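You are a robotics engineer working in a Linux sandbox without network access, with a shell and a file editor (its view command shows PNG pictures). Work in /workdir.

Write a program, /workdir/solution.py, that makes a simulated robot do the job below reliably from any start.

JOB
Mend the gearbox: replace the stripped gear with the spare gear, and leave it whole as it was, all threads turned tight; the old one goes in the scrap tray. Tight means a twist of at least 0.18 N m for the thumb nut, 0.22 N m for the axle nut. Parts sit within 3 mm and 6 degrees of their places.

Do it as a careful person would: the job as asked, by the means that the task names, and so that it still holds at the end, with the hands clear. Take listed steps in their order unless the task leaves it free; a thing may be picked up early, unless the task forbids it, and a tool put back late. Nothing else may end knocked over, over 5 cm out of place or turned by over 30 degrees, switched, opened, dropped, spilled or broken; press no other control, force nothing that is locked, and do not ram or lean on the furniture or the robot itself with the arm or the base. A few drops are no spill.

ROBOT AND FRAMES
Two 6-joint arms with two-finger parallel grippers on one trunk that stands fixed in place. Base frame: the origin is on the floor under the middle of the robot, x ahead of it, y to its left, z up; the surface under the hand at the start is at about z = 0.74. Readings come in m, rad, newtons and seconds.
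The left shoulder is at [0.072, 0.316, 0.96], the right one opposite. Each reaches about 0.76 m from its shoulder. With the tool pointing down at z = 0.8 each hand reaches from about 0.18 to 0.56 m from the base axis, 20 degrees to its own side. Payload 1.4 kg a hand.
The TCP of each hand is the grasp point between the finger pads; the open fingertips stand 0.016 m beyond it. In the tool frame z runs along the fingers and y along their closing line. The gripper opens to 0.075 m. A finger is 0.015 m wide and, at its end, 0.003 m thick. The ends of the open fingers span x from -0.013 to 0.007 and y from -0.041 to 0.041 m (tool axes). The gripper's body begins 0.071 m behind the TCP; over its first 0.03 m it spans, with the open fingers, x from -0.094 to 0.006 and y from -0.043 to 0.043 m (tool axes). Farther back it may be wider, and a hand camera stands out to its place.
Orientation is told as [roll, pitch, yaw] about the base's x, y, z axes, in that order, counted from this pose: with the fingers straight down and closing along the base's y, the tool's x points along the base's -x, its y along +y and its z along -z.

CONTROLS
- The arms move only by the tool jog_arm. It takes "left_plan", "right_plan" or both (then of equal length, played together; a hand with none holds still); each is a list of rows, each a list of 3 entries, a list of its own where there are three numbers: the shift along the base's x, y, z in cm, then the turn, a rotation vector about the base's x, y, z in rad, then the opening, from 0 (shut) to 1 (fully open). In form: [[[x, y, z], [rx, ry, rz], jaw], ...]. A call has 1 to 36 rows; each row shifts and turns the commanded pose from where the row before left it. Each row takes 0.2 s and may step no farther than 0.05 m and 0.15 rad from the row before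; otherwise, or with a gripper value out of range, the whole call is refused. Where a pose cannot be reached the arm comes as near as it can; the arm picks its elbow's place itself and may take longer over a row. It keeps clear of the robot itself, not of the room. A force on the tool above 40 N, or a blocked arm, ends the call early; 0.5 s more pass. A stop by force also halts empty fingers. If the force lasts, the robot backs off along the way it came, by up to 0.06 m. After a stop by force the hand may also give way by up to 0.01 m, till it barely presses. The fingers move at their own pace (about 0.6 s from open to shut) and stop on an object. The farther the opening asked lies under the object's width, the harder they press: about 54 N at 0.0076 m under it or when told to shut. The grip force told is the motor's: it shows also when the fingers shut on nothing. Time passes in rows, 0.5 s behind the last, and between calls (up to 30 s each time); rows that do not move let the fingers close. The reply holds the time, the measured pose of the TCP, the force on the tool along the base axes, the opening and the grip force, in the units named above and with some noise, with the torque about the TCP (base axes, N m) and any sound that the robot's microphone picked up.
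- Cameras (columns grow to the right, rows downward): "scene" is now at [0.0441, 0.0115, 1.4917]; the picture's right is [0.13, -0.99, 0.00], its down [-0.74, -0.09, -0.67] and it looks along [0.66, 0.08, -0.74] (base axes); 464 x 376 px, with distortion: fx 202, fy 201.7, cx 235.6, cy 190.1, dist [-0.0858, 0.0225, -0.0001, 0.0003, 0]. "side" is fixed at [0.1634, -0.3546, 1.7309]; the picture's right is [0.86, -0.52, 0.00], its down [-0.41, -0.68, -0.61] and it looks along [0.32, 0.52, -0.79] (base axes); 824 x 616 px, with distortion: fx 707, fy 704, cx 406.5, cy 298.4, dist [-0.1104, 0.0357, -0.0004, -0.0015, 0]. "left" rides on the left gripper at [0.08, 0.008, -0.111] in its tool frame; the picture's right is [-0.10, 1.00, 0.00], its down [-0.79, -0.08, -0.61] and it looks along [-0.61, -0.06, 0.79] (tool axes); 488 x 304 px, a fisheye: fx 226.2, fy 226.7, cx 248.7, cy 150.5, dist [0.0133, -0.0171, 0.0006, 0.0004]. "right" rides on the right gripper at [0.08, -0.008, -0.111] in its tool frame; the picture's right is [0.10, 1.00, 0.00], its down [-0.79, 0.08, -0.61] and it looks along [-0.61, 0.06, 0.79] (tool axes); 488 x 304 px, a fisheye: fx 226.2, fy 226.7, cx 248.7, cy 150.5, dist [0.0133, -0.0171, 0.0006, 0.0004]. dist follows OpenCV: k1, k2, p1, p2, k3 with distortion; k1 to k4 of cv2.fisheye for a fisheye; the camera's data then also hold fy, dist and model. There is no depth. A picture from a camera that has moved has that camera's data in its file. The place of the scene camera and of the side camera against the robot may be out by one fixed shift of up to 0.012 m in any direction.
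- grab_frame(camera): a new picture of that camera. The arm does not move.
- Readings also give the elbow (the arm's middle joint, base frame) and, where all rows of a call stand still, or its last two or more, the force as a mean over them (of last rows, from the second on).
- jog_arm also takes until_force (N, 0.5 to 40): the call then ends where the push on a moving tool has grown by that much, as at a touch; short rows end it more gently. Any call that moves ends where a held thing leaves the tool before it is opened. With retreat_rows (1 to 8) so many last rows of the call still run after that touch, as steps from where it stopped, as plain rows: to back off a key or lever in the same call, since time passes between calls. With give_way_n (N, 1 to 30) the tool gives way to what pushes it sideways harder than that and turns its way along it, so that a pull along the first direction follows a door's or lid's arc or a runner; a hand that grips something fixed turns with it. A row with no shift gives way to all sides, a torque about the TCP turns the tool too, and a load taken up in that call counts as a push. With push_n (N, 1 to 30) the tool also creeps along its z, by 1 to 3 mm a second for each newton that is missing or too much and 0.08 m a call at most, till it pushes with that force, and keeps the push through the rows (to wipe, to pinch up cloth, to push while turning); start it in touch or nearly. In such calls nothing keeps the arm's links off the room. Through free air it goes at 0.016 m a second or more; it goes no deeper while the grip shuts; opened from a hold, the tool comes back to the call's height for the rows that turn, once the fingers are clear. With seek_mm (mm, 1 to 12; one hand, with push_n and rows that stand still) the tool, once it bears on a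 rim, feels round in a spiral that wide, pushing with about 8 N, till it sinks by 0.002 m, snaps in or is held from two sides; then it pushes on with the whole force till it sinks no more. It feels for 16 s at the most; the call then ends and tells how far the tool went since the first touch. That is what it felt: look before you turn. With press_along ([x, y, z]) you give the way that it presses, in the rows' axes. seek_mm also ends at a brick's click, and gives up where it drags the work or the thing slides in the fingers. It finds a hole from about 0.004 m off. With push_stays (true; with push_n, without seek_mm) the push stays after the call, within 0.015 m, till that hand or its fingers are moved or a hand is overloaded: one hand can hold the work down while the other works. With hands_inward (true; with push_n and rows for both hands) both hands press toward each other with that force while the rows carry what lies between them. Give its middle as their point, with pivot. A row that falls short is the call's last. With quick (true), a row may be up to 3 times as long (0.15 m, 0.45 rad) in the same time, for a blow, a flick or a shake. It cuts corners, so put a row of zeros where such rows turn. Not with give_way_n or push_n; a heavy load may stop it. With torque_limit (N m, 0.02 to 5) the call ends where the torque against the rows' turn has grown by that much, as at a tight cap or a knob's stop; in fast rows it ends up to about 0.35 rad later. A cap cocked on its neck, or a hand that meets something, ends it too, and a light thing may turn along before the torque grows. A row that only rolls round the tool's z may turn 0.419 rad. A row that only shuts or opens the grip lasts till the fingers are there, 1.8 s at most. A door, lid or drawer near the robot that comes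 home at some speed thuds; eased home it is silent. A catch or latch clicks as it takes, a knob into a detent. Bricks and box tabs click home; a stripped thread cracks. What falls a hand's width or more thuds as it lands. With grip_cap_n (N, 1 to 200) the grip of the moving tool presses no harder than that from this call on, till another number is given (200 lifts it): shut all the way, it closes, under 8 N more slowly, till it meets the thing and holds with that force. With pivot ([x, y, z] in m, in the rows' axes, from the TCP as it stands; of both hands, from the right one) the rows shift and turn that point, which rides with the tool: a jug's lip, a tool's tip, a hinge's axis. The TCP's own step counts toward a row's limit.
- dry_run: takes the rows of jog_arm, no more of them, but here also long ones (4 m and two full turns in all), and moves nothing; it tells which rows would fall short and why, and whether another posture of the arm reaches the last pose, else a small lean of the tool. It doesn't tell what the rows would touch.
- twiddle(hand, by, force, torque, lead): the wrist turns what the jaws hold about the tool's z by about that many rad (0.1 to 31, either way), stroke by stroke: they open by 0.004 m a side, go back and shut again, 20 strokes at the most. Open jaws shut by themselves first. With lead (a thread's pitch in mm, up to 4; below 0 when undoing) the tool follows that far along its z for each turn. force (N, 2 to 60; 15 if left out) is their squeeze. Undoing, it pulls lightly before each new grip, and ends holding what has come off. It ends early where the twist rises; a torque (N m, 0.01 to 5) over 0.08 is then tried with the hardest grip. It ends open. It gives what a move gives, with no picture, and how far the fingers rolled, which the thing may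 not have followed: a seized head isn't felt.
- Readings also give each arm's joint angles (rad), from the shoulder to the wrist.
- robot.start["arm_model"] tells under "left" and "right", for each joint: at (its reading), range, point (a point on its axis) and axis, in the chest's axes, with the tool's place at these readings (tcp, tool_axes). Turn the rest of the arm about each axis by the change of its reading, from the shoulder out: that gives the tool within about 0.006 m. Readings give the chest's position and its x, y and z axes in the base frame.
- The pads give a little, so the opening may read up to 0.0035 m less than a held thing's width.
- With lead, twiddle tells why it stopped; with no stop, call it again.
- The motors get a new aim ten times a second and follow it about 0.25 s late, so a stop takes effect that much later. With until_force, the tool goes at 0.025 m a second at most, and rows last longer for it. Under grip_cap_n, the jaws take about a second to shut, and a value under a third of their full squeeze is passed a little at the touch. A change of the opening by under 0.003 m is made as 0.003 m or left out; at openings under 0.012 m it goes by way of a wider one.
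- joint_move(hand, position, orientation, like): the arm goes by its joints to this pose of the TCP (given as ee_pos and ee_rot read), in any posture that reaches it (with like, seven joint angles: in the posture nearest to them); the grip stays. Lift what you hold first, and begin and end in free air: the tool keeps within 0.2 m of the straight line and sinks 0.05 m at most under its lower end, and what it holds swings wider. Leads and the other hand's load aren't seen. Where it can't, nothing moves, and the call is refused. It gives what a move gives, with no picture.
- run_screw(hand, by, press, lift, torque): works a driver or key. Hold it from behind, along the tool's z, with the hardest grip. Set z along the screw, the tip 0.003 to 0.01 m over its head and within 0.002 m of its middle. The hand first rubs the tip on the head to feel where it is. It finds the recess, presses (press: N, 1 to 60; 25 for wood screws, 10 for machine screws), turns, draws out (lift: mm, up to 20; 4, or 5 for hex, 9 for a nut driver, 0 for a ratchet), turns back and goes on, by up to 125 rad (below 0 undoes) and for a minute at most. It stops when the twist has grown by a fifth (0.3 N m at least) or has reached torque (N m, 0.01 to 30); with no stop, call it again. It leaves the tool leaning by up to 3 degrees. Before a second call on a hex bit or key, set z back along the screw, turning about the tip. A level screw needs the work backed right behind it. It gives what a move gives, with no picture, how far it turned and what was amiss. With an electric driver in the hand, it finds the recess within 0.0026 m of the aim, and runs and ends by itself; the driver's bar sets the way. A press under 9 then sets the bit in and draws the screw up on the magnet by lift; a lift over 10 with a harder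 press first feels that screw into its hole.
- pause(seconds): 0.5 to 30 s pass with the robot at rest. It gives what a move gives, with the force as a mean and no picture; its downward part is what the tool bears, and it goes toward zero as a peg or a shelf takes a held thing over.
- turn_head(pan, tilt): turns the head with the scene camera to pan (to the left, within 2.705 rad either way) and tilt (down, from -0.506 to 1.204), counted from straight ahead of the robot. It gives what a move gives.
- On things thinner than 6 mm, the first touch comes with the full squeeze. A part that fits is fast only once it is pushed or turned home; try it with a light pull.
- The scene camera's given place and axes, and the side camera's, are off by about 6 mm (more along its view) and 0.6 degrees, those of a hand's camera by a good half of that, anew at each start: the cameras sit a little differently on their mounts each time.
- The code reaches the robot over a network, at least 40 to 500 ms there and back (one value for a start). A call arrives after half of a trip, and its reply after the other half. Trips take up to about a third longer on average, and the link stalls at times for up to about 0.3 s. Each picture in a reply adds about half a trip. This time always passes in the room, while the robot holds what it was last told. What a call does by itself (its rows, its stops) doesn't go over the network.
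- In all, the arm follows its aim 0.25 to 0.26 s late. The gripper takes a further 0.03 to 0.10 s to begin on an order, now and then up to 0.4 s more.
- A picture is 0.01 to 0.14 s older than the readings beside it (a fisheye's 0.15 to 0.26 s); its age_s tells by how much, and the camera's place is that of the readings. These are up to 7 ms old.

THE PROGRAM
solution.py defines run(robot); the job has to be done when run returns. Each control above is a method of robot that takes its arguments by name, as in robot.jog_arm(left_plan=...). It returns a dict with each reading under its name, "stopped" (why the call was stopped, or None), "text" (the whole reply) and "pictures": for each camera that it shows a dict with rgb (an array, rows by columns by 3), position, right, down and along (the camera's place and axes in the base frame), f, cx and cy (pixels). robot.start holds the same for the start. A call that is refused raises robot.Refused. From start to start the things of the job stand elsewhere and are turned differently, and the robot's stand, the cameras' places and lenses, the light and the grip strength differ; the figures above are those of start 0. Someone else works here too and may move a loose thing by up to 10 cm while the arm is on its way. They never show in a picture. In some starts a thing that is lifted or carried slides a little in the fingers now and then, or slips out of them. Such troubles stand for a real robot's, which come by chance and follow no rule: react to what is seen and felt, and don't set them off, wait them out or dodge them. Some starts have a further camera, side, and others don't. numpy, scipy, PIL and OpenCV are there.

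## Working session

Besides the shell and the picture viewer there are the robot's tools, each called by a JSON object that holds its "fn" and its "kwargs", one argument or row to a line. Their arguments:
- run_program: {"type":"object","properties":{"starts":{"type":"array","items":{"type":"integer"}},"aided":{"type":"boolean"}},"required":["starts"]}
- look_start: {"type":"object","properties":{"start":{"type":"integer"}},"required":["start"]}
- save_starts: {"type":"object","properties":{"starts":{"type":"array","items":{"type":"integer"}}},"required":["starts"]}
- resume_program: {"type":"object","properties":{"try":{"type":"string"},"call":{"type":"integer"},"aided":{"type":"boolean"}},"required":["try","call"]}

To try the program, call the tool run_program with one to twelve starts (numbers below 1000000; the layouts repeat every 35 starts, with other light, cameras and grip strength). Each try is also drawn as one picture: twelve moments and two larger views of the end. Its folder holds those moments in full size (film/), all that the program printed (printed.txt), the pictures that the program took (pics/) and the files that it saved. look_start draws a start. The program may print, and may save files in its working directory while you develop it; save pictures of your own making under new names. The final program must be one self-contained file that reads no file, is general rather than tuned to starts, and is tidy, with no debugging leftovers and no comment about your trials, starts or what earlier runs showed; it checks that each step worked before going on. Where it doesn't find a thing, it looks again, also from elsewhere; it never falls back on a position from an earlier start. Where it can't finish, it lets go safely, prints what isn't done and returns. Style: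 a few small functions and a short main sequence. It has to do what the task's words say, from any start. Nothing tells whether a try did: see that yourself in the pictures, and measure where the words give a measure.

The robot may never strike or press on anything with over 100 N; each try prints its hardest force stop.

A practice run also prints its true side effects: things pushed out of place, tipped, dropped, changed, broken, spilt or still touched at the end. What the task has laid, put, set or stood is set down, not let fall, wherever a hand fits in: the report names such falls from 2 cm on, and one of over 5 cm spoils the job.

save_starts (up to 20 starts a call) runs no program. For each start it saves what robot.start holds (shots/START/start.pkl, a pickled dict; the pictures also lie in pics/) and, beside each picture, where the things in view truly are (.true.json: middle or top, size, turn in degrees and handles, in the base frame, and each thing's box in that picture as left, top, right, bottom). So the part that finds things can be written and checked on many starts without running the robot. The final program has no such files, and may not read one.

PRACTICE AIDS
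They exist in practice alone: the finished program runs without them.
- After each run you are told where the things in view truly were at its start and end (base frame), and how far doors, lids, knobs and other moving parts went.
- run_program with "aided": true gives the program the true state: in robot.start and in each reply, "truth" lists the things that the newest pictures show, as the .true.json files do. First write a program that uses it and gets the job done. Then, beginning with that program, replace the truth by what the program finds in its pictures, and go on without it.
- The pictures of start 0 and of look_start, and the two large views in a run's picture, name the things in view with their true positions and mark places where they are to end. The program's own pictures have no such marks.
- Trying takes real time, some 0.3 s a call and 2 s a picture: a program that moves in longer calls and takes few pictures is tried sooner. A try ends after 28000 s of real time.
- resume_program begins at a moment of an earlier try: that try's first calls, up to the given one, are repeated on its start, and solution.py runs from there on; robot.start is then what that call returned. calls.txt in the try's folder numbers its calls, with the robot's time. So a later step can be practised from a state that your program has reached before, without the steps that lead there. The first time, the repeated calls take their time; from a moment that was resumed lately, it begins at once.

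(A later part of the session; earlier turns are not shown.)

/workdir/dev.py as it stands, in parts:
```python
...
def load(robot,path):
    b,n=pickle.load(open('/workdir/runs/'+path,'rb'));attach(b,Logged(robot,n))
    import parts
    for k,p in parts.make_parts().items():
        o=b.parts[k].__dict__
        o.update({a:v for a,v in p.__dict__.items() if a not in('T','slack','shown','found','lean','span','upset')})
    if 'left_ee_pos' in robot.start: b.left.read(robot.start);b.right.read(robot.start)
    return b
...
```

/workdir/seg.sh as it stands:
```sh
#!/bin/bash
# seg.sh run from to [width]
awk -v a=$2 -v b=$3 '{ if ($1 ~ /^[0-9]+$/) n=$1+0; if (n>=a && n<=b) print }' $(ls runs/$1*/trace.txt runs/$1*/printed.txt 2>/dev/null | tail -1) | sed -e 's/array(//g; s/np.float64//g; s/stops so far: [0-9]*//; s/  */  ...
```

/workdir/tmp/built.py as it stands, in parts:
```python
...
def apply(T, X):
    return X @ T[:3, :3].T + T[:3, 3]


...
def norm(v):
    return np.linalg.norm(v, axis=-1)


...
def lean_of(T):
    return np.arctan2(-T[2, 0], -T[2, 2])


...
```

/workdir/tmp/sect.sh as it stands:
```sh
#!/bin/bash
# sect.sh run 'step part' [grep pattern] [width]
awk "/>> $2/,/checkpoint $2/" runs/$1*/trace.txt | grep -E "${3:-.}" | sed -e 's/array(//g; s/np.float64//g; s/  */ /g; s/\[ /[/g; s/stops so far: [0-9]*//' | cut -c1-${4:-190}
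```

View /workdir/tmp/a.png

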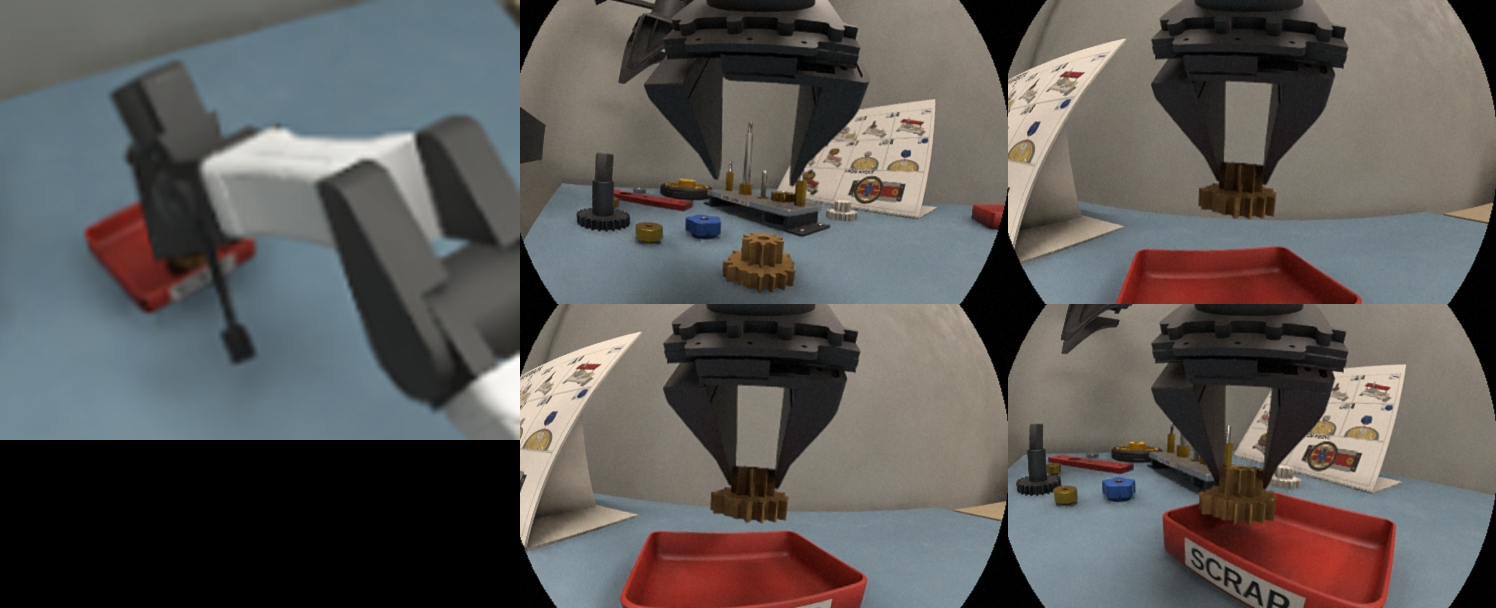

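```bash
cd /workdir && cat > tmp/trayerr.py <<'E'
"""trayerr.py runs...: believed vs true place of the held stripped gear near the tray"""
import sys,pickle,glob,numpy as np
sys.path.insert(0,'/workdir/src')
from bench import *
np.set_printoptions(precision=0,suppress=True,linewidth=200)
for d in sorted(sum([glob.glob(f'/workdir/runs/{r}*/log.pkl') for r in sys.argv[1:]],[])):
    log,views=pickle.load(open(d,'rb'));log=[pickle.loads(e) for e in log]
    for v in views:
        if v['held']=='stripped gear' and v['truth'] and v['side']!='scene':
            tr={t['name']:np.array(t.get('centre',t.get('top')))*1e3 for t in v['truth']}
            if 'scrap tray' in tr and 'stripped gear' in tr and norm((tr['scrap tray']-tr['stripped gear'])[:2])<60 and v['tag'].startswith('stripped'):
                r=[e[3] for e in log if e[0]<v['n'] and 'left_ee_pos' in e[3]][-1];s=v['side']
                G=v['poses']['stripped gear'];c=apply(G,np.array([0,0,.01435]))*1e3
                raw=np.array(r[s+'_ee_pos'])*1e3
                print(d.split('/')[-2][:13].ljust(13),v['n'],s[0],'elbow %.2f'%r[s+'_joint angles'][3],'lean %.0f'%np.degrees(lean_of(v['tool'])),'tray',tr['scrap tray'][:2],'gear true-believed',tr['stripped gear']-c,'tcp believed-raw',v['tool'][:3,3]*1e3-raw,'gear-tray',tr['stripped gear']-tr['scrap tray'],'found %.2f'%v['found']['tray'][1])
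E
python3 tmp/trayerr.py 033 034 029 028 2>&1 | cut -c1-220
```

```text
028_start35   494 r elbow 1.15 lean 0 tray [ 540. -203.] gear true-believed [-3.  3.  2.] tcp believed-raw [ 1. -1. -3.] gear-tray [-8.  3. 52.] found 0.00
028_start35   495 r elbow 1.15 lean 0 tray [ 540. -203.] gear true-believed [-1.  1. -2.] tcp believed-raw [-0.  1.  0.] gear-tray [-8.  3. 52.] found 0.69
028_start39   618 r elbow 0.92 lean 30 tray [ 625. -177.] gear true-believed [-2.  4.  0.] tcp believed-raw [-3. -1.  5.] gear-tray [-10.  -1.  54.] found 0.00
028_start39   619 r elbow 0.92 lean 31 tray [ 625. -177.] gear true-believed [ 4.  5. -0.] tcp believed-raw [-8. -2.  4.] gear-tray [-10.  -1.  54.] found 0.64
028_start60   412 l elbow 0.91 lean 30 tray [ 483. -120.] gear true-believed [ 8. 19. -7.] tcp believed-raw [-5. -4. -3.] gear-tray [-1. 20. 45.] found 0.00
028_start60   413 l elbow 0.91 lean 31 tray [ 483. -120.] gear true-believed [ 8. 20. -9.] tcp believed-raw [-5. -4. -1.] gear-tray [-1. 20. 45.] found 0.04
028_start60   417 l elbow 0.91 lean 30 tray [ 483. -120.] gear true-believed [ 8. 20. -7.] tcp believed-raw [-5. -4. -3.] gear-tray [-3. 20. 44.] found 0.04
028_start60   418 l elbow 0.91 lean 30 tray [ 483. -120.] gear true-believed [ 7. 21. -0.] tcp believed-raw [ -4.  -5. -10.] gear-tray [-3. 20. 44.] found 0.54
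028_start60   422 l elbow 0.69 lean 31 tray [ 483. -120.] gear true-believed [ 8. 21. -0.] tcp believed-raw [ -4.  -5. -10.] gear-tray [ 2.  0. 52.] found 0.54
028_start60   423 l elbow 0.69 lean 31 tray [ 483. -120.] gear true-believed [ 8. 21. -0.] tcp believed-raw [ -4.  -5. -10.] gear-tray [ 2.  0. 52.] found 0.67
028_start73   400 r elbow 1.41 lean 43 tray [ 589. -101.] gear true-believed [-4. -0.  0.] tcp believed-raw [-1. -2.  1.] gear-tray [11. -4. 53.] found 0.00
028_start73   401 r elbow 1.41 lean 43 tray [ 589. -101.] gear true-believed [-10.  -6.   5.] tcp believed-raw [ 4.  3. -3.] gear-tray [11. -4. 53.] found 0.45
028_start84   393 r elbow 0.75 lean 0 tray [ 567. -194.] gear true-believed [-2. -5.  1.] tcp believed-raw [1. 1. 1.] gear-tray [-18.  10.  53.] found 0.00
028_start84   394 r elbow 0.75 lean 1 tray [ 567. -194.] gear true-believed [-4. -6. -0.] tcp believed-raw [3. 2. 3.] gear-tray [-18.  10.  53.] found 0.77
028_start84   412 r elbow 0.94 lean 30 tray [ 567. -194.] gear true-believed [-4. -3.  0.] tcp believed-raw [ 2.  1. -3.] gear-tray [ 0.  1. 52.] found 0.77
028_start84   413 r elbow 0.94 lean 31 tray [ 567. -194.] gear true-believed [-4. -4. -1.] tcp believed-raw [ 2.  0. -1.] gear-tray [ 0.  1. 52.] found 0.55
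029_start105  428 r elbow 1.10 lean -0 tray [ 540. -203.] gear true-believed [2. 6. 4.] tcp believed-raw [-4. -3. -5.] gear-tray [ 1.  6. 56.] found 0.00
029_start105  429 r elbow 1.10 lean -4 tray [ 540. -203.] gear true-believed [ 3.  4. -4.] tcp believed-raw [-5. -3.  3.] gear-tray [ 1.  6. 56.] found 0.68
029_start73   422 r elbow 1.38 lean 43 tray [ 589. -101.] gear true-believed [-0. -0.  3.] tcp believed-raw [-2. -1. -1.] gear-tray [18. -6. 56.] found 0.00
029_start73   423 r elbow 1.38 lean 41 tray [ 589. -101.] gear true-believed [-3. 10. -3.] tcp believed-raw [ -1. -13.   5.] gear-tray [18. -6. 56.] found 0.16
029_start73   427 r elbow 1.44 lean 42 tray [ 589. -101.] gear true-believed [-2. -2.  3.] tcp believed-raw [-2. -1. -1.] gear-tray [ 9. -9. 52.] found 0.16
029_start73   428 r elbow 1.44 lean 45 tray [ 589. -101.] gear true-believed [-7. -4. -0.] tcp believed-raw [-0.  1.  2.] gear-tray [ 9. -9. 52.] found 0.10
029_start73   433 r elbow 1.44 lean 43 tray [ 589. -101.] gear true-believed [-4. -3.  4.] tcp believed-raw [-2. -1. -1.] gear-tray [ 9. -9. 53.] found 0.10
029_start73   434 r elbow 1.44 lean 46 tray [ 589. -101.] gear true-believed [-10.  -3.   3.] tcp believed-raw [ 3. -1. -2.] gear-tray [ 9. -9. 53.] found 0.10
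029_start73   439 r elbow 1.44 lean 42 tray [ 589. -101.] gear true-believed [-3. -3.  4.] tcp believed-raw [-2. -1. -1.] gear-tray [ 12. -18.  53.] found 0.10
029_start73   440 r elbow 1.44 lean 40 tray [ 589. -101.] gear true-believed [-11.   6.  -1.] tcp believed-raw [  0. -10.   7.] gear-tray [ 12. -18.  53.] found 0.23
029_start73   445 r elbow 1.42 lean 42 tray [ 589. -101.] gear true-believed [-9. -4.  6.] tcp believed-raw [-2. -1. -1.] gear-tray [ 11. -13.  57.] found 0.23
029_start73   446 r elbow 1.42 lean 45 tray [ 589. -101.] gear true-believed [-13.  -9.   4.] tcp believed-raw [-1.  4.  1.] gear-tray [ 11. -13.  57.] found 0.18
029_start73   492 r elbow 1.44 lean 43 tray [ 589. -101.] gear true-believed [-1.  2.  1.] tcp believed-raw [-1. -2.  0.] gear-tray [10. -9. 53.] found 0.18
029_start73   493 r elbow 1.44 lean 44 tray [ 589. -101.] gear true-believed [-2.  1. -2.] tcp believed-raw [ 1. -3.  3.] gear-tray [ 10. -10.  53.] found 0.10
029_start73   497 r elbow 1.49 lean 45 tray [ 589. -101.] gear true-believed [-1.  2.  2.] tcp believed-raw [-1. -2.  0.] gear-tray [ 13. -11.  49.] found 0.10
029_start73   498 r elbow 1.49 lean 45 tray [ 589. -101.] gear true-believed [-6. -1.  0.] tcp believed-raw [-0. -2.  2.] gear-tray [ 13. -11.  48.] found 0.48
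029_start73   523 r elbow 0.80 lean 30 tray [ 589. -101.] gear true-believed [-1.  0.  2.] tcp believed-raw [-0. -1. -2.] gear-tray [19.  5. 55.] found 0.48
029_start73   524 r elbow 0.80 lean 32 tray [ 589. -101.] gear true-believed [-7. -2. -0.] tcp believed-raw [4. 1. 1.] gear-tray [19.  5. 55.] found 0.68
029_start73   527 r elbow 1.11 lean 31 tray [ 589. -101.] gear true-believed [-7. -3. -0.] tcp believed-raw [4. 1. 1.] gear-tray [-3. -3. 44.] found 0.68
029_start73   528 r elbow 1.11 lean 30 tray [ 589. -101.] gear true-believed [-5.  2. -3.] tcp believed-raw [ 3. -3.  4.] gear-tray [-3. -3. 44.] found 0.65
029_start74   426 r elbow 0.99 lean 30 tray [ 625. -177.] gear true-believed [-5. -3.  2.] tcp believed-raw [2. 6. 3.] gear-tray [-13.   5.  53.] found 0.00
029_start74   427 r elbow 0.99 lean 31 tray [ 625. -177.] gear true-believed [ 2. -5. -1.] tcp believed-raw [-5.  8.  6.] gear-tray [-13.   5.  53.] found 0.44
029_start96   450 r elbow 0.67 lean 54 tray [ 722. -186.] gear true-believed [-3. -3. -1.] tcp believed-raw [-7.  9. 13.] gear-tray [-3. 12. 67.] found 0.00
029_start96   451 r elbow 0.67 lean 56 tray [ 722. -186.] gear true-believed [ 3. -6.  2.] tcp believed-raw [-12.  11.  10.] gear-tray [-3. 12. 67.] found 0.66
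033_start103  423 r elbow 1.10 lean 43 tray [ 668. -217.] gear true-believed [-0.  4.  2.] tcp believed-raw [-1. -3. -4.] gear-tray [ 3. 12. 53.] found 0.00
033_start103  424 r elbow 1.10 lean 45 tray [ 668. -217.] gear true-believed [-0.  1. -2.] tcp believed-raw [-1. -1. -1.] gear-tray [ 3. 12. 53.] found 0.48
033_start110  417 r elbow 1.08 lean 42 tray [598. -53.] gear true-believed [-5. -4.  1.] tcp believed-raw [ 0. 12.  9.] gear-tray [15.  2. 53.] found 0.00
033_start110  418 r elbow 1.08 lean 43 tray [598. -53.] gear true-believed [-10.  -7.  -1.] tcp believed-raw [ 5. 14. 10.] gear-tray [15.  2. 53.] found 0.56
033_start111  455 l elbow 1.38 lean 30 tray [474. -41.] gear true-believed [-3. -4. -1.] tcp believed-raw [-0.  5.  0.] gear-tray [-9. -3. 50.] found 0.00
033_start111  456 l elbow 1.38 lean 32 tray [474. -41.] gear true-believed [-3. -4. -2.] tcp believed-raw [-1.  4.  0.] gear-tray [-9. -3. 50.] found 0.67
033_start111  460 l elbow 1.28 lean 32 tray [474. -41.] gear true-believed [ 1. -1. -1.] tcp believed-raw [-2.  2. -0.] gear-tray [ 8. -2. 50.] found 0.67
033_start111  461 l elbow 1.28 lean 32 tray [474. -41.] gear true-believed [ 1. -1. -1.] tcp believed-raw [-2.  2. -0.] gear-tray [ 8. -2. 50.] found 0.70
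033_start115  437 l elbow 1.00 lean 43 tray [550. -90.] gear true-believed [ 1. -2. -1.] tcp believed-raw [ 0.  6. -4.] gear-tray [ 9.  1. 53.] found 0.00
033_start115  438 l elbow 1.00 lean 43 tray [550. -90.] gear true-believed [ 1. -2. -1.] tcp believed-raw [ 1.  6. -4.] gear-tray [ 9.  1. 53.] found 0.62
033_start117  461 l elbow 0.82 lean 42 tray [ 513. -202.] gear true-believed [22. 30. -4.] tcp believed-raw [-16. -17.  -9.] gear-tray [17. 47. 50.] found 0.00
033_start117  462 l elbow 0.82 lean 42 tray [ 513. -202.] gear true-believed [23. 30. -1.] tcp believed-raw [-16. -18. -12.] gear-tray [17. 47. 50.] found 0.60
033_start117  644 r elbow 1.39 lean 0 tray [ 513. -202.] gear true-believed [ 0. -1.  4.] tcp believed-raw [ 2.  2. -1.] gear-tray [-28. -29.  53.] found 0.60
033_start117  645 r elbow 1.39 lean 0 tray [ 513. -202.] gear true-believed [-2.  2. -0.] tcp believed-raw [ 3. -1.  3.] gear-tray [-28. -29.  53.] found 0.83
033_start117  666 r elbow 1.99 lean 42 tray [ 513. -202.] gear true-believed [-1. -2.  2.] tcp believed-raw [-3.  2.  5.] gear-tray [ 0. -2. 51.] found 0.83
033_start117  667 r elbow 1.99 lean 43 tray [ 513. -202.] gear true-believed [ 0.  1. -0.] tcp believed-raw [-4. -2.  8.] gear-tray [ 0. -3. 51.] found 0.72
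033_start44   504 l elbow 1.01 lean 43 tray [ 491. -151.] gear true-believed [-2.  3. -4.] tcp believed-raw [ 5.  1. -3.] gear-tray [15.  5. 51.] found 0.00
033_start44   505 l elbow 1.01 lean 44 tray [ 491. -151.] gear true-believed [-3.  3. -1.] tcp believed-raw [ 6.  2. -7.] gear-tray [15.  5. 51.] found 0.67
033_start44   509 l elbow 1.03 lean 42 tray [ 491. -151.] gear true-believed [-1.  4. -2.] tcp believed-raw [ 3.  3. -4.] gear-tray [-1.  4. 46.] found 0.67
033_start44   510 l elbow 1.03 lean 42 tray [ 491. -151.] gear true-believed [ 2.  6. -1.] tcp believed-raw [ 1.  1. -5.] gear-tray [-1.  4. 46.] found 0.59
034_start120  429 r elbow 1.46 lean -1 tray [ 480. -238.] gear true-believed [6. 6. 2.] tcp believed-raw [-4. -8. -0.] gear-tray [-3. 10. 49.] found 0.00
034_start120  430 r elbow 1.46 lean 0 tray [ 480. -238.] gear true-believed [4. 2. 2.] tcp believed-raw [-2. -4. -0.] gear-tray [-3. 10. 49.] found 0.49
034_start121  447 l elbow 0.71 lean 43 tray [ 539. -163.] gear true-believed [ 1. 13. -5.] tcp believed-raw [  7.   5. -13.] gear-tray [-4.  0. 53.] found 0.00
034_start121  448 l elbow 0.71 lean 43 tray [ 539. -163.] gear true-believed [ 1. 13. -1.] tcp believed-raw [  6.   6. -17.] gear-tray [-4.  0. 53.] found 0.66
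034_start122  439 r elbow 0.78 lean 29 tray [ 557. -217.] gear true-believed [-3.  4.  0.] tcp believed-raw [-0. -1. -3.] gear-tray [11. 10. 51.] found 0.00
034_start122  440 r elbow 0.78 lean 29 tray [ 557. -217.] gear true-believed [-4.  3. -3.] tcp believed-raw [ 2. -0.  0.] gear-tray [11. 10. 51.] found 0.62
034_start123  424 r elbow 0.65 lean 43 tray [ 689. -165.] gear true-believed [0. 2. 4.] tcp believed-raw [-3. -1.  1.] gear-tray [10. -7. 60.] found 0.00
034_start123  425 r elbow 0.65 lean 44 tray [ 689. -165.] gear true-believed [ 7.  3. -1.] tcp believed-raw [-10.  -2.   6.] gear-tray [10. -7. 60.] found 0.41
034_start124  415 r elbow 1.34 lean -0 tray [ 491. -196.] gear true-believed [-2.  3. -0.] tcp believed-raw [ 2. -3.  2.] gear-tray [-13.   2.  46.] found 0.00
034_start124  416 r elbow 1.34 lean 1 tray [ 491. -196.] gear true-believed [ 6.  2. -1.] tcp believed-raw [-6. -2.  3.] gear-tray [-13.   2.  46.] found 0.82
034_start125  449 r elbow 1.26 lean 43 tray [ 652. -146.] gear true-believed [0. 8. 2.] tcp believed-raw [  0.  -9. -11.] gear-tray [-9. 17. 54.] found 0.00
034_start125  450 r elbow 1.26 lean 43 tray [ 652. -146.] gear true-believed [ 8.  2. -3.] tcp believed-raw [-8. -4. -6.] gear-tray [-9. 17. 54.] found 0.45
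034_start126  407 l elbow 1.13 lean 42 tray [607.  19.] gear true-believed [-10.  14.  -7.] tcp believed-raw [11. -2. -7.] gear-tray [ 1.  9. 45.] found 0.00
034_start126  408 l elbow 1.13 lean 41 tray [607.  19.] gear true-believed [-10.  13.  -1.] tcp believed-raw [ 11.  -1. -13.] gear-tray [ 0.  9. 45.] found 0.47
034_start127  431 r elbow 1.05 lean 42 tray [615. -64.] gear true-believed [-1.  5.  1.] tcp believed-raw [ 0. -8. -6.] gear-tray [17.  0. 53.] found 0.00
034_start127  432 r elbow 1.05 lean 43 tray [615. -64.] gear true-believed [-10.   4.  -2.] tcp believed-raw [ 9. -8. -4.] gear-tray [17.  0. 53.] found 0.74
034_start128  456 r elbow 1.19 lean 43 tray [605. -82.] gear true-believed [-5. -8.  1.] tcp believed-raw [-3. 19. 18.] gear-tray [ -4. -12.  52.] found 0.00
034_start128  457 r elbow 1.19 lean 44 tray [605. -82.] gear true-believed [ 0. -7. -1.] tcp believed-raw [-8. 17. 21.] gear-tray [ -3. -12.  52.] found 0.66
034_start129  450 r elbow 1.19 lean -0 tray [ 520. -306.] gear true-believed [1. 4. 9.] tcp believed-raw [ -1. -11.  -0.] gear-tray [ 0.  4. 47.] found 0.00
034_start129  451 r elbow 1.19 lean 1 tray [ 520. -306.] gear true-believed [-4. -1.  9.] tcp believed-raw [ 3. -7. -0.] gear-tray [ 0.  4. 47.] found 0.76
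034_start130  401 l elbow 1.26 lean 43 tray [ 483. -120.] gear true-believed [-4. 12. -5.] tcp believed-raw [ 8.  4. -7.] gear-tray [15.  9. 46.] found 0.00
034_start130  402 l elbow 1.26 lean 42 tray [ 483. -120.] gear true-believed [-5. 11. -0.] tcp believed-raw [  9.   5. -11.] gear-tray [15.  9. 46.] found 0.60
034_start130  421 l elbow 0.69 lean 30 tray [ 483. -120.] gear true-believed [-2.  7. -5.] tcp believed-raw [ 6.  8. -5.] gear-tray [ 6. -4. 49.] found 0.60
034_start130  422 l elbow 0.69 lean 31 tray [ 483. -120.] gear true-believed [-2.  7. -0.] tcp believed-raw [  6.   8. -10.] gear-tray [ 6. -4. 49.] found 0.66
034_start131  532 r elbow 0.41 lean 48 tray [ 722. -186.] gear true-believed [22. -1. 56.] tcp believed-raw [-3. 12. 13.] gear-tray [16. -6. 70.] found 0.00
034_start131  533 r elbow 0.41 lean 49 tray [ 722. -186.] gear true-believed [ 7. -3. 37.] tcp believed-raw [ 0. 12. 13.] gear-tray [ 5. -8. 51.] found 0.02
034_start131  546 r elbow 1.92 lean 45 tray [442.  -9.] gear true-believed [2. 5. 4.] tcp believed-raw [-9.  2.  7.] gear-tray [-11.  37.  33.] found 0.02
034_start131  585 l elbow 0.59 lean -0 tray [442. -10.] gear true-believed [-2.  8. -2.] tcp believed-raw [5. 4. 1.] gear-tray [ 2.  4. 47.] found 0.02
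034_start131  586 l elbow 0.59 lean -1 tray [442. -10.] gear true-believed [-2.  7. -3.] tcp believed-raw [5. 5. 1.] gear-tray [ 2.  4. 47.] found 0.60
```

```bash
cd /workdir && cat > tmp/resync.py <<'E'
import sys,pickle,glob,numpy as np
for d in sorted(sum([glob.glob(f'/workdir/runs/{r}*/log.pkl') for r in sys.argv[1:]],[])):
    log=[pickle.loads(e) for e in pickle.load(open(d,'rb'))[0]];out={'left':[],'right':[]};later={'left':[],'right':[]}
    for i,e in enumerate(log):
        if e[1]=='joint_move':
            s=e[2]['hand'];p=np.array(e[3][s+'_ee_pos']);out[s].append(np.linalg.norm(p-e[2]['position'])*1e3)
            nxt=next((f for f in log[i+1:] if 'left_ee_pos' in f[3]),None)
            if nxt and (nxt[1]=='turn_head' or nxt[1]=='jog_arm' and s+'_plan' not in nxt[2] or nxt[1]=='joint_move' and nxt[2]['hand']!=s): later[s].append(np.linalg.norm(p-nxt[3][s+'_ee_pos'])*1e3)
    print(d.split('/')[-2],*['%s n%d med %.1f p90 %.1f max %.1f later max %.1f |'%(s[0],len(v),np.median(v),np.percentile(v,90),max(v),max(later[s] or [0])) for s,v in out.items()])
E
python3 tmp/resync.py 034; ./seg.sh 034_start123 422 432 200
```

```text
034_start120 l n174 med 1.2 p90 1.6 max 2.4 later max 0.0 | r n9 med 0.9 p90 1.4 max 1.6 later max 0.1 |
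034_start121 l n174 med 1.5 p90 2.0 max 5.9 later max 3.1 | r n6 med 0.0 p90 0.4 max 0.5 later max 0.1 |
034_start122 l n165 med 1.0 p90 1.5 max 2.6 later max 0.1 | r n8 med 0.9 p90 1.2 max 1.2 later max 0.1 |
034_start123 l n169 med 1.0 p90 1.4 max 3.0 later max 0.1 | r n8 med 0.8 p90 2.5 max 5.6 later max 0.1 |
034_start124 l n166 med 0.9 p90 1.3 max 1.7 later max 0.1 | r n8 med 0.7 p90 0.9 max 1.0 later max 0.0 |
034_start125 l n161 med 1.1 p90 1.6 max 4.3 later max 0.1 | r n8 med 1.2 p90 1.7 max 1.7 later max 0.1 |
034_start126 l n189 med 1.2 p90 2.0 max 3.4 later max 0.1 | r n5 med 0.0 p90 0.5 max 0.5 later max 0.0 |
034_start127 l n213 med 0.7 p90 1.3 max 3.1 later max 0.1 | r n13 med 1.1 p90 1.4 max 1.5 later max 0.2 |
034_start128 l n170 med 1.0 p90 1.4 max 1.8 later max 0.2 | r n8 med 0.7 p90 1.3 max 1.5 later max 0.1 |
034_start129 l n170 med 1.1 p90 1.5 max 3.2 later max 0.1 | r n8 med 1.1 p90 1.9 max 2.5 later max 0.0 |
034_start130 l n167 med 1.2 p90 1.7 max 2.6 later max 0.1 | r n4 med 0.4 p90 0.8 max 0.9 later max 0.0 |
034_start131 l n194 med 1.3 p90 1.9 max 2.9 later max 0.1 | r n15 med 0.5 p90 11.7 max 20.1 later max 5.1 |
422 t1054 move r at [699.6 -175.1 795.1] miss [1. -1.2 6. ] F [-6.3 -1.7 -0.1] w 27.4 
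424 t1055 fit r err [-5.1 2.4 -0.4 -15.2 -14. -2.2] box None stripped gear 94/0.56 hand [18. -0. 29.2] [-667.2 1.8] at [699.2 -174.1 795.7] [([699., -172., 814.]), -65.0, 2)]
 hold stripped gear 81/0.29 [18. -0. 29.2] [-667.2 1.8] at [699.2 -174.1 795.7] -66 [([699., -172., 814.]), -65.0, 2)]
425 t1055 fit r err [-5.1 2.4 -0.4 -15.2 -14. -2.2] box None stripped gear 81/0.29 hand [18. -0. 29.2] [-667.2 1.8] at [699.2 -174.1 795.7] [([699., -172., 814.]), -65.0, 2)]
425 t1055 fit r err [-3.1 -8.8 0.9 -1.4 -36.1 11.7] box None tray 150/0.69 stripped gear 81/0.29 hand [18. -0. 29.2] [-667.2 1.8] at [707. -179.6 799.2] ([696.2, -172.4]), 76) [([689., -165., 744.]), 
425 t1055 fit r err [-16.5 3. 1.9 -17.8 -37.1 2.9] box None tray 152/0.41 stripped gear 81/0.29 hand [18. -0. 29.2] [-667.2 1.8] at [692.4 -174.8 800.3] ([698.1, -172.2]), 76) [([689., -165., 744.]), 
<< sight True 
426 t1061 move r at [700.5 -168.6 745.5] miss [1.8 3.3 5.4] F [-2.6 -1. 0.7] w 27.4 
428 t1063 grip 45 w 45.2 at [701.2 -169.4 745.9] 
429 t1065 move r tcp [188.4 -520.7 65.5] yaw 7 miss [1.1 -0.4 -2. ] F [1.4 -0.2 -0.8] w 45.2 
<< set_down True 
>> withdraw
>> free_hands
432 t1069 move r tcp [182.7 -522.2 86.9] yaw 7 miss [-5.5 -0.9 -18.1] F [1.4 0.8 -1.8] w 45.2 
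```

```bash
cd /workdir && ./seg.sh 034_start127 560 680 170 | grep -vE "^[0-9]+ t[0-9]+ (fit|nudge)" | head -70
```

```text
 hold bridge 144/0.61 [1.6 2. 16.6] [110.3 -60.4] off [-0.5 -4. 108.3 -112.3 -66.1 34.4] 2 [([505., 263., 908.]), -89.0, 1)]
561 t1395 move l off [-0.3 -1.4 90.7 -9.3 2.8 2.8] miss [-0.2 -1.3 -1.7] F [-4.8 1.8 -3.3] w 41.4 
 hold bridge 177/0.60 [2.1 2.1 16.6] [113.6 -155.4] off [3. -0.5 90.5 -13.6 -102.6 2. ] 1 [([507., 267., 890.]), -91.0, 6)]
565 t1401 move l off [-1.5 0.9 79.1 -8.1 -61.6 -9.5] miss [-2.6 1. 2.4] F [-3.1 0.2 -2.2] w 41.4 
566 t1404 move l off [0.2 1. 65.3 -4.5 -40.1 -7.6] miss [-0.5 1.1 0.2] F [-6.5 1.8 -3. ] w 41.4 
567 t1406 move l off [1.1 0.1 55.3 -3.2 -28.1 -2.7] miss [0.7 0.1 4. ] F [-2.5 0.3 -0.7] w 41.4 
569 t1410 move l tcp [1.8 -34.6 149.1] yaw -91 miss [1.1 1.9 5.4] F [0.2 0.8 0.1] w 0.0 
Trouble: the bridge left the fingers.
>> free_hands
571 t1412 grip 40 w 40.0 tcp [1.8 -34.5 149. ] yaw -91 
>> put_on bridge
573 t1419 move l tcp [-39.6 -39.5 198.9] yaw -0 miss [0.4 0.5 -1.1] F [4.5 -1.2 0.5] w 74.9 
<< height_on_pin None cpu 1.1
>> fetch bridge
>> stray_poses bridge
>> inspect bridge
576 t1427 move l tcp [0.7 -36. 127.7] yaw 82 miss [-0.7 0.3 -0.4] F [-4.5 -0.2 -0.5] w 74.9 
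580 t1437 move l tcp [3.2 -18.1 126.7] yaw -89 miss [0.8 3.3 -1.4] F [4. 0. -0.1] w 74.9 
<< inspect True cpu 35.6 [481.7 283.4 799.7] up [-14. -9. 99.] yaw -58 [([480., 282., 804.]), -148.0, 10)]
<< makeshift None 
<< hover_over None 
584 t1475 move l tcp [-14. 0.6 218.4] yaw -0 miss [6. 0.6 -1.6] F [4.8 0.1 0.9] w 74.9 
588 t1482 move l tcp [28.3 -81.7 217.9] yaw 85 miss [-1.7 -1.7 -2.1] F [3. -0.5 -1.3] w 74.9 
592 t1490 move l tcp [-119.9 -149.9 220.4] yaw -29 miss [0.1 0.1 0.4] F [3.5 -1.9 1.2] w 74.9 
596 t1495 move l tcp [-178.8 -99.1 223.3] yaw -0 miss [1.2 0.9 3.3] F [2.6 -1.5 0.9] w 74.9 
600 t1500 move l tcp [-151. 49.2 217.8] yaw 46 miss [-1. -0.8 -2.2] F [-4.1 -0.2 -1.2] w 74.9 
604 t1509 move l tcp [28.1 83.2 220.3] yaw -86 miss [-1.9 3.2 0.3] F [-5.8 -1.4 -1.7] w 74.9 
608 t1515 move l tcp [-170.8 80.9 223.2] yaw -91 miss [-0.8 0.9 3.2] F [3.3 1. 0.8] w 74.9 
>> inspect bridge
618 t1531 move l tcp [-23.6 -21.4 119.1] yaw 38 miss [0.6 -1.4 -0.1] F [-4.1 -0.1 -1.1] w 74.9 
621 t1537 move l tcp [-25.3 -10.1 187.5] yaw -42 miss [-1.4 0.2 -0.6] F [3.5 1. 0.3] w 74.9 
622 t1539 move l tcp [-23.4 -7.5 181.3] yaw -42 miss [0.5 2.7 -0.4] F [0.6 -0.2 1.8] w 74.9 
<< inspect True cpu 37.3 [481. 283.4 799.7] up [-15. -10. 98.] yaw -57 [([480., 282., 804.]), -148.0, 10)]
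<< makeshift None 
<< hover_over None 
>> inspect bridge
625 t1572 move l tcp [-25.9 -7.4 187.9] yaw -41 miss [0. 1.5 -0.2] F [-4. 0.2 -1.9] w 74.9 
626 t1576 move l tcp [-59.4 -52.9 119.6] yaw 33 miss [-0.8 -1. 0.3] F [3.4 0. -0.7] w 74.9 
627 t1578 move l tcp [-56.8 -52.7 97.4] yaw 33 miss [1.8 -0.8 0.3] F [-0.4 0.1 1.2] w 74.9 
630 t1582 move l tcp [-54. -54.3 119.4] yaw 33 miss [-0.9 -1.8 -0.2] F [-0.3 0.4 -2.3] w 74.9 
631 t1586 move l tcp [-57.9 -43.2 134.6] yaw -47 miss [-0.5 -0.9 -0.9] F [-0.3 0.8 0.4] w 74.9 
632 t1588 move l tcp [-56.8 -40.7 131.5] yaw -47 miss [0.6 1.6 0.2] F [0.4 -0.4 1.4] w 74.9 
<< inspect True cpu 39.4 [481.4 283. 798.6] up [-13. -10. 99.] yaw -58 [([480., 282., 804.]), -148.0, 10)]
<< makeshift None 
<< hover_over None 
>> inspect bridge
<< inspect False None [([480., 282., 804.]), -148.0, 10)]
>> inspect bridge
<< inspect False None [([480., 282., 804.]), -148.0, 10)]
>> upright_poses bridge
636 t1623 move l tcp [-58.3 -43.3 178. ] yaw -47 miss [-0.4 -0.6 -1.6] F [-0.1 0.8 -2. ] w 74.9 
637 t1627 move l tcp [-20.2 0.8 220.3] yaw 0 miss [-0.2 0.8 0.3] F [-6.1 -0.6 -1.2] w 74.9 
641 t1637 move l tcp [27.6 -80.8 224.5] yaw 85 miss [-2.4 -0.8 4.5] F [0.9 -0.2 0.4] w 74.9 
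<< makeshift left [408.7 263.2 759.3] yaw 30 lean 11 w 41 False 
644 t1645 move l tcp [-96.3 -36.6 105.5] yaw 30 miss [1.9 0.8 0.5] F [3.7 -0.8 -0.5] w 59.0 
645 t1648 move l tcp [-97.6 -38.4 69.6] yaw 30 miss [0.7 -1. 15.2] F [-2.1 0.9 13.1] w 58.7 
<< sight False cpu 1.8
<< hover_over None cpu 1.9
649 t1655 move l tcp [-96.3 -40.2 105.4] yaw 29 miss [-0.5 -0.8 0.4] F [0.1 -0.7 -1.4] w 59.0 
650 t1659 move l tcp [-119.9 -149.9 219.3] yaw -29 miss [0.1 0.1 -0.7] F [-2.9 1.7 -1.5] w 59.0 
654 t1666 move l tcp [-178.3 -100.9 223.3] yaw -0 miss [1.7 -0.9 3.3] F [2.4 -1.6 0.9] w 59.0 
<< makeshift left [438.3 241.4 759.9] yaw 19 lean 38 w 41 False 
657 t1674 move l tcp [-69. -59.4 102.8] yaw 19 miss [-0.4 -0.3 -2.2] F [-0.2 0.2 1.5] w 59.0 
658 t1676 move l tcp [-71.9 -58.7 71.6] yaw 19 miss [-3.3 0.4 16.6] F [-11.3 -4. 22.2] w 59.0 
<< sight False cpu 2.7
<< hover_over None cpu 2.8
662 t1684 move l tcp [-69.9 -65.3 105.6] yaw 19 miss [0.9 0.9 0.6] F [0.1 -0.4 -2.4] w 59.0 
663 t1689 move l tcp [-150.5 51.6 216.8] yaw 46 miss [-0.5 1.6 -3.2] F [-2.6 -0.2 -1.1] w 59.0 
<< makeshift None 
<< hover_over None 
```

```bash
cd /workdir && tmp/sect.sh 034_start126 'put_on wheel' '^(<<|>>|Trouble|For)|grip' 170 | head -60
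```

```text
>> put_on wheel
>> fetch wheel
>> upright_poses wheel
<< makeshift left [463.5 519.6 779.5] yaw 1 lean 2 w 37 False 
<< sight True cpu 1.5
<< hover_over left [462.3 520.9 779.5] yaw 1 lean 2 w 37 False cpu 1.6
848 t2288 grip 0 w 37.2 tcp [5.3 169.6 40. ] yaw 1 
>> park
<< free_spot [460.1 520. 740.1] up [0. -0. 100.] yaw 89 
<< is_bare True 
857 t2305 grip 55 w 55.1 at [463.8 521.9 742.3] 
<< set_down True 
>> upright_poses wheel
<< makeshift left [463.3 521.5 779.5] yaw -0 lean 2 w 37 False 
<< sight True cpu 1.4
<< hover_over left [463. 521.7 779.5] yaw -0 lean 2 w 37 False cpu 1.5
866 t2323 grip 0 w 37.2 tcp [6.7 172.3 41.3] yaw -0 
>> park
<< free_spot [460.1 520. 740.1] up [0. -0. 100.] yaw 89 
<< is_bare True 
875 t2340 grip 55 w 55.1 at [463.7 522.3 742.2] 
<< set_down True 
>> upright_poses wheel
<< makeshift left [463.4 521.8 779.5] yaw -0 lean 2 w 37 False 
<< sight True 
<< hover_over left [463.2 522.5 779.5] yaw 0 lean 2 w 37 False cpu 1.1
884 t2358 grip 0 w 37.2 tcp [8.2 172. 41.1] yaw 0 
>> park
<< free_spot [460.1 520. 740.2] up [0. -1. 100.] yaw 89 
<< is_bare True 
893 t2375 grip 55 w 55.1 at [463.5 522.6 742.3] 
<< set_down True 
>> upright_poses wheel
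<< makeshift left [463. 522.3 779.5] yaw -0 lean 2 w 37 False 
<< sight True cpu 1.0
<< hover_over left [462.7 522.2 779.5] yaw -0 lean 2 w 37 False cpu 1.1
902 t2393 grip 0 w 37.2 tcp [8.6 172.9 40.7] yaw -0 
>> park
<< free_spot [460.1 520. 740.2] up [0. -0. 100.] yaw 90 
<< is_bare True 
912 t2412 grip 55 w 55.1 at [464.1 520.4 738.9] 
<< set_down True 
>> upright_poses wheel
<< makeshift left [463.6 520.1 779.5] yaw -0 lean 2 w 37 False 
<< sight True 
<< hover_over left [463. 520.4 779.5] yaw -0 lean 2 w 37 False 
920 t2427 grip 0 w 37.2 tcp [6.6 170. 41.5] yaw -0 
>> park
<< free_spot [460.1 520. 740.3] up [0. -1. 100.] yaw 90 
<< is_bare True 
929 t2444 grip 55 w 55.1 at [463.5 520.4 739.9] 
<< set_down True 
>> upright_poses wheel
<< makeshift left [463.1 521.1 779.5] yaw -0 lean 2 w 37 False 
<< sight True cpu 1.2
<< hover_over left [462. 519.9 779.5] yaw -0 lean 2 w 37 False cpu 1.3
938 t2461 grip 0 w 37.2 tcp [5.2 170.1 40.4] yaw -1 
>> park
<< free_spot [460.1 520.1 740.3] up [0. -1. 100.] yaw 90 
<< is_bare True 
```

```bash
cd /workdir && ./seg.sh 034_start121 108 135 190 | head -40; echo ......; ./seg.sh 034_start121 458 476 220 | head -40
```

```text
108 t308 move l at [376.7 260.6 738.7] miss [-2.7 0.6 2.7] F [-1.1 -0.3 10.7] w 37.4 
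110 t310 grip 55 w 55.6 at [376.8 261.4 740. ] 
111 t313 move l tcp [-131.3 -31.1 48.3] yaw -69 miss [1. 0.8 1.1] F [-0.3 0. -2.4] w 55.6 
<< set_down True 
checkpoint put_aside axle nut 111
 real time 08:31:48 ('axle nut', [376.7, 260.6, 740. ]), [([375., 267., 749.]), 176.0, 0)])
>> put_aside spacer
112 t315 move l tcp [-130.4 -31.9 105.9] yaw -69 miss [0.9 -0.8 0.9] F [0.9 -0.1 -1.8] w 50.4 
113 t324 move l tcp [-1.2 0.9 177.9] yaw 90 miss [-1.2 0.9 -0.5] F [-1.1 -0.3 -0.3] w 50.4 
115 t325 fit l err [15. -3.6 -3.1 -13.3 84.3 -18.7] box 0.76 
116 t328 move l tcp [0.8 0.6 152.3] yaw 90 miss [0.8 0.6 1. ] F [0.2 -0.3 0.4] w 50.4 
117 t330 grip 0 w 37.1 tcp [0.3 1.1 146.9] yaw 90 
118 t331 grip 50 w 50.0 tcp [0.3 1.2 146.7] yaw 90 
Trouble: the fingers missed the spacer.
>> free_hands
>> put_aside spacer
121 t335 move l tcp [-0.9 -0.6 176.4] yaw 90 miss [-0.9 -0.6 -2. ] F [0.3 0.7 -1.9] w 50.0 
122 t337 move l tcp [-1.2 0.2 176. ] yaw 90 miss [-1.2 0.2 -2.3] F [-2.2 -0.5 -1.6] w 50.0 
124 t338 fit l err [14.5 -3.4 -3.2 -14.1 82.1 -22.6] box 0.74 
125 t341 move l tcp [0.4 0.2 152.1] yaw 90 miss [0.4 0.2 0.8] F [-0.5 0.8 1.6] w 50.0 
126 t343 grip 0 w 28.0 tcp [0.5 0.3 151.9] yaw 90 
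>> lift_off
127 t345 move l off [0.8 -0.8 25.1 -3.1 -1. -0.6] miss [0.3 -0.7 -0. ] F [-0.1 0.5 -2.2] w 28.0 
>> park
<< free_spot [400.4 200.1 740. ] up [-0. -0. 100.] yaw -164 
128 t347 move l off [0.8 -0.8 39.7 -2.8 4.2 -0.8] miss [0.1 -0.1 0.5] F [-4.8 -0.8 -1.2] w 28.0 
129 t355 move l at [400.8 199. 779.1] miss [0.4 -1.1 -1. ] F [3.5 -1.4 -0.8] w 28.0 
131 t356 fit l err [18. 2.1 0.7 -20.9 82.7 -10.6] box 0.28 spacer 63/0.66 hand [0.3 0. 18.6] [1.6 -2.3] at [403.4 202.1 781.2] [([403., 213., 782.]), 107.0, 1)]
131 t356 fit l err [14.8 5.5 -1.7 -1. 78.3 -18.9] box 0.62 spacer 63/0.66 hand [0.3 0. 18.6] [1.6 -2.3] at [404.4 209.9 779.3] [([403., 213., 782.]), 107.0, 1)]
 hold spacer 47/0.77 [0.5 0.1 18.6] [-30.4 -5.2] at [404.4 210.2 779.3] -163 [([403., 213., 782.]), 107.0, 1)]
<< is_bare True 
132 t361 move l at [399.6 202.2 740. ] miss [-0.8 1.8 4. ] F [0.6 0.7 7.2] w 28.0 
134 t363 grip 46 w 45.8 at [400.3 203.3 741.7] 
135 t366 move l tcp [-107.5 -92.1 48.2] yaw -74 miss [0.7 0.6 -0.1] F [-0.4 0.2 -1.9] w 45.8 
<< set_down True 
checkpoint put_aside spacer 135
 real time 08:32:31 ('spacer', [399.6, 202.2, 740. ]), [([399., 207., 744.]), 107.0, 0)])
>> put_aside wheel
......
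460 t1224 move l tcp [-40.3 -40.6 199.5] yaw -0 miss [-0.3 -0.6 -0.5] F [-4.5 1.4 -1.6] w 74.5 
462 t1225 fit l err [17. 2.3 -3.5 -6.3 85.6 -15.3] box 0.76 
>> put_on spare gear
>> fetch spare gear
>> upright_poses spare gear
<< makeshift left [506.2 -26.9 771.7] yaw -150 lean 2 w 27 False 
463 t1234 move l tcp [25.4 -348.1 107.8] yaw -150 miss [27.6 -25.5 2.8] F [-6.7 5.5 -2.5] w 44.4 
464 t1237 move l tcp [-12.9 -314.8 42.3] yaw -150 miss [-10.6 7.8 -24.4] F [4.7 -3.9 0.2] w 44.4 
466 t1238 fit l err [8.9 10.7 -1.9 -3.2 80.2 -29.3] box 0.78 
466 t1238 fit l err [7.3 12.1 -1.8 0.2 75. -21.9] box 0.8 spare gear 107/0.30 ([511.3, -22.8]), -2) [([516., -16., 754.]), 25.0, 0)]
466 t1238 fit l err [7.1 12.3 -2. -0.2 75.4 -21.8] box 0.8 spare gear 115/0.75 ([514.9, -20.4]), -11) [([516., -16., 754.]), 25.0, 0)]
<< sight True 
<< makeshift left [512.6 -18.9 771.2] yaw -32 lean 20 w 27 False 
467 t1242 move l tcp [-5.1 -303.7 103.2] yaw -150 miss [4. -0.3 -1.8] F [0. -0.3 -2. ] w 44.4 
469 t1247 move l tcp [-28.6 -286. 39. ] yaw -86 miss [-32.6 28.6 -66. ] F [3.5 -2.6 0.3] w 44.4 
Trouble: the left arm was stopped: stopped in row 16 (left hand): the arm was blocked; the commanded pose is now the measured one.
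>> free_hands
>> put_on spare gear
>> fetch spare gear
>> upright_poses spare gear
<< makeshift left [513.6 -18. 771.2] yaw -62 lean 20 w 27 False 
472 t1252 move l tcp [-35.2 -283.4 101.6] yaw -87 miss [-8.3 3.8 -3.4] F [5.4 -4. -0.5] w 44.4 
473 t1254 move l tcp [5.9 -311.8 99.8] yaw -62 miss [0.8 1.9 -5.2] F [6. -5.2 0.9] w 44.4 
474 t1257 move l tcp [1.2 -311.4 50.5] yaw -62 miss [-3.9 2.3 -15.7] F [3. -1.5 1.2] w 44.4 
476 t1258 fit l err [7.1 12.3 -2. -0.2 75.4 -21.8] box None 
476 t1258 fit l err [8.3 10.7 -4.1 6.6 81.4 -21.8] box None spare gear 94/0.68 ([515.3, -19.5]), -11) [([516., -16., 754.]), 25.0, 0)]
476 t1258 fit l err [8.3 10.9 -4.1 6.5 81.4 -21.6] box None spare gear 94/0.67 ([515.3, -19.2]), -11) [([516., -16., 754.]), 25.0, 0)]
<< sight True 
<< hover_over left [514.1 -16.8 771.2] yaw -62 lean 20 w 27 False 
```

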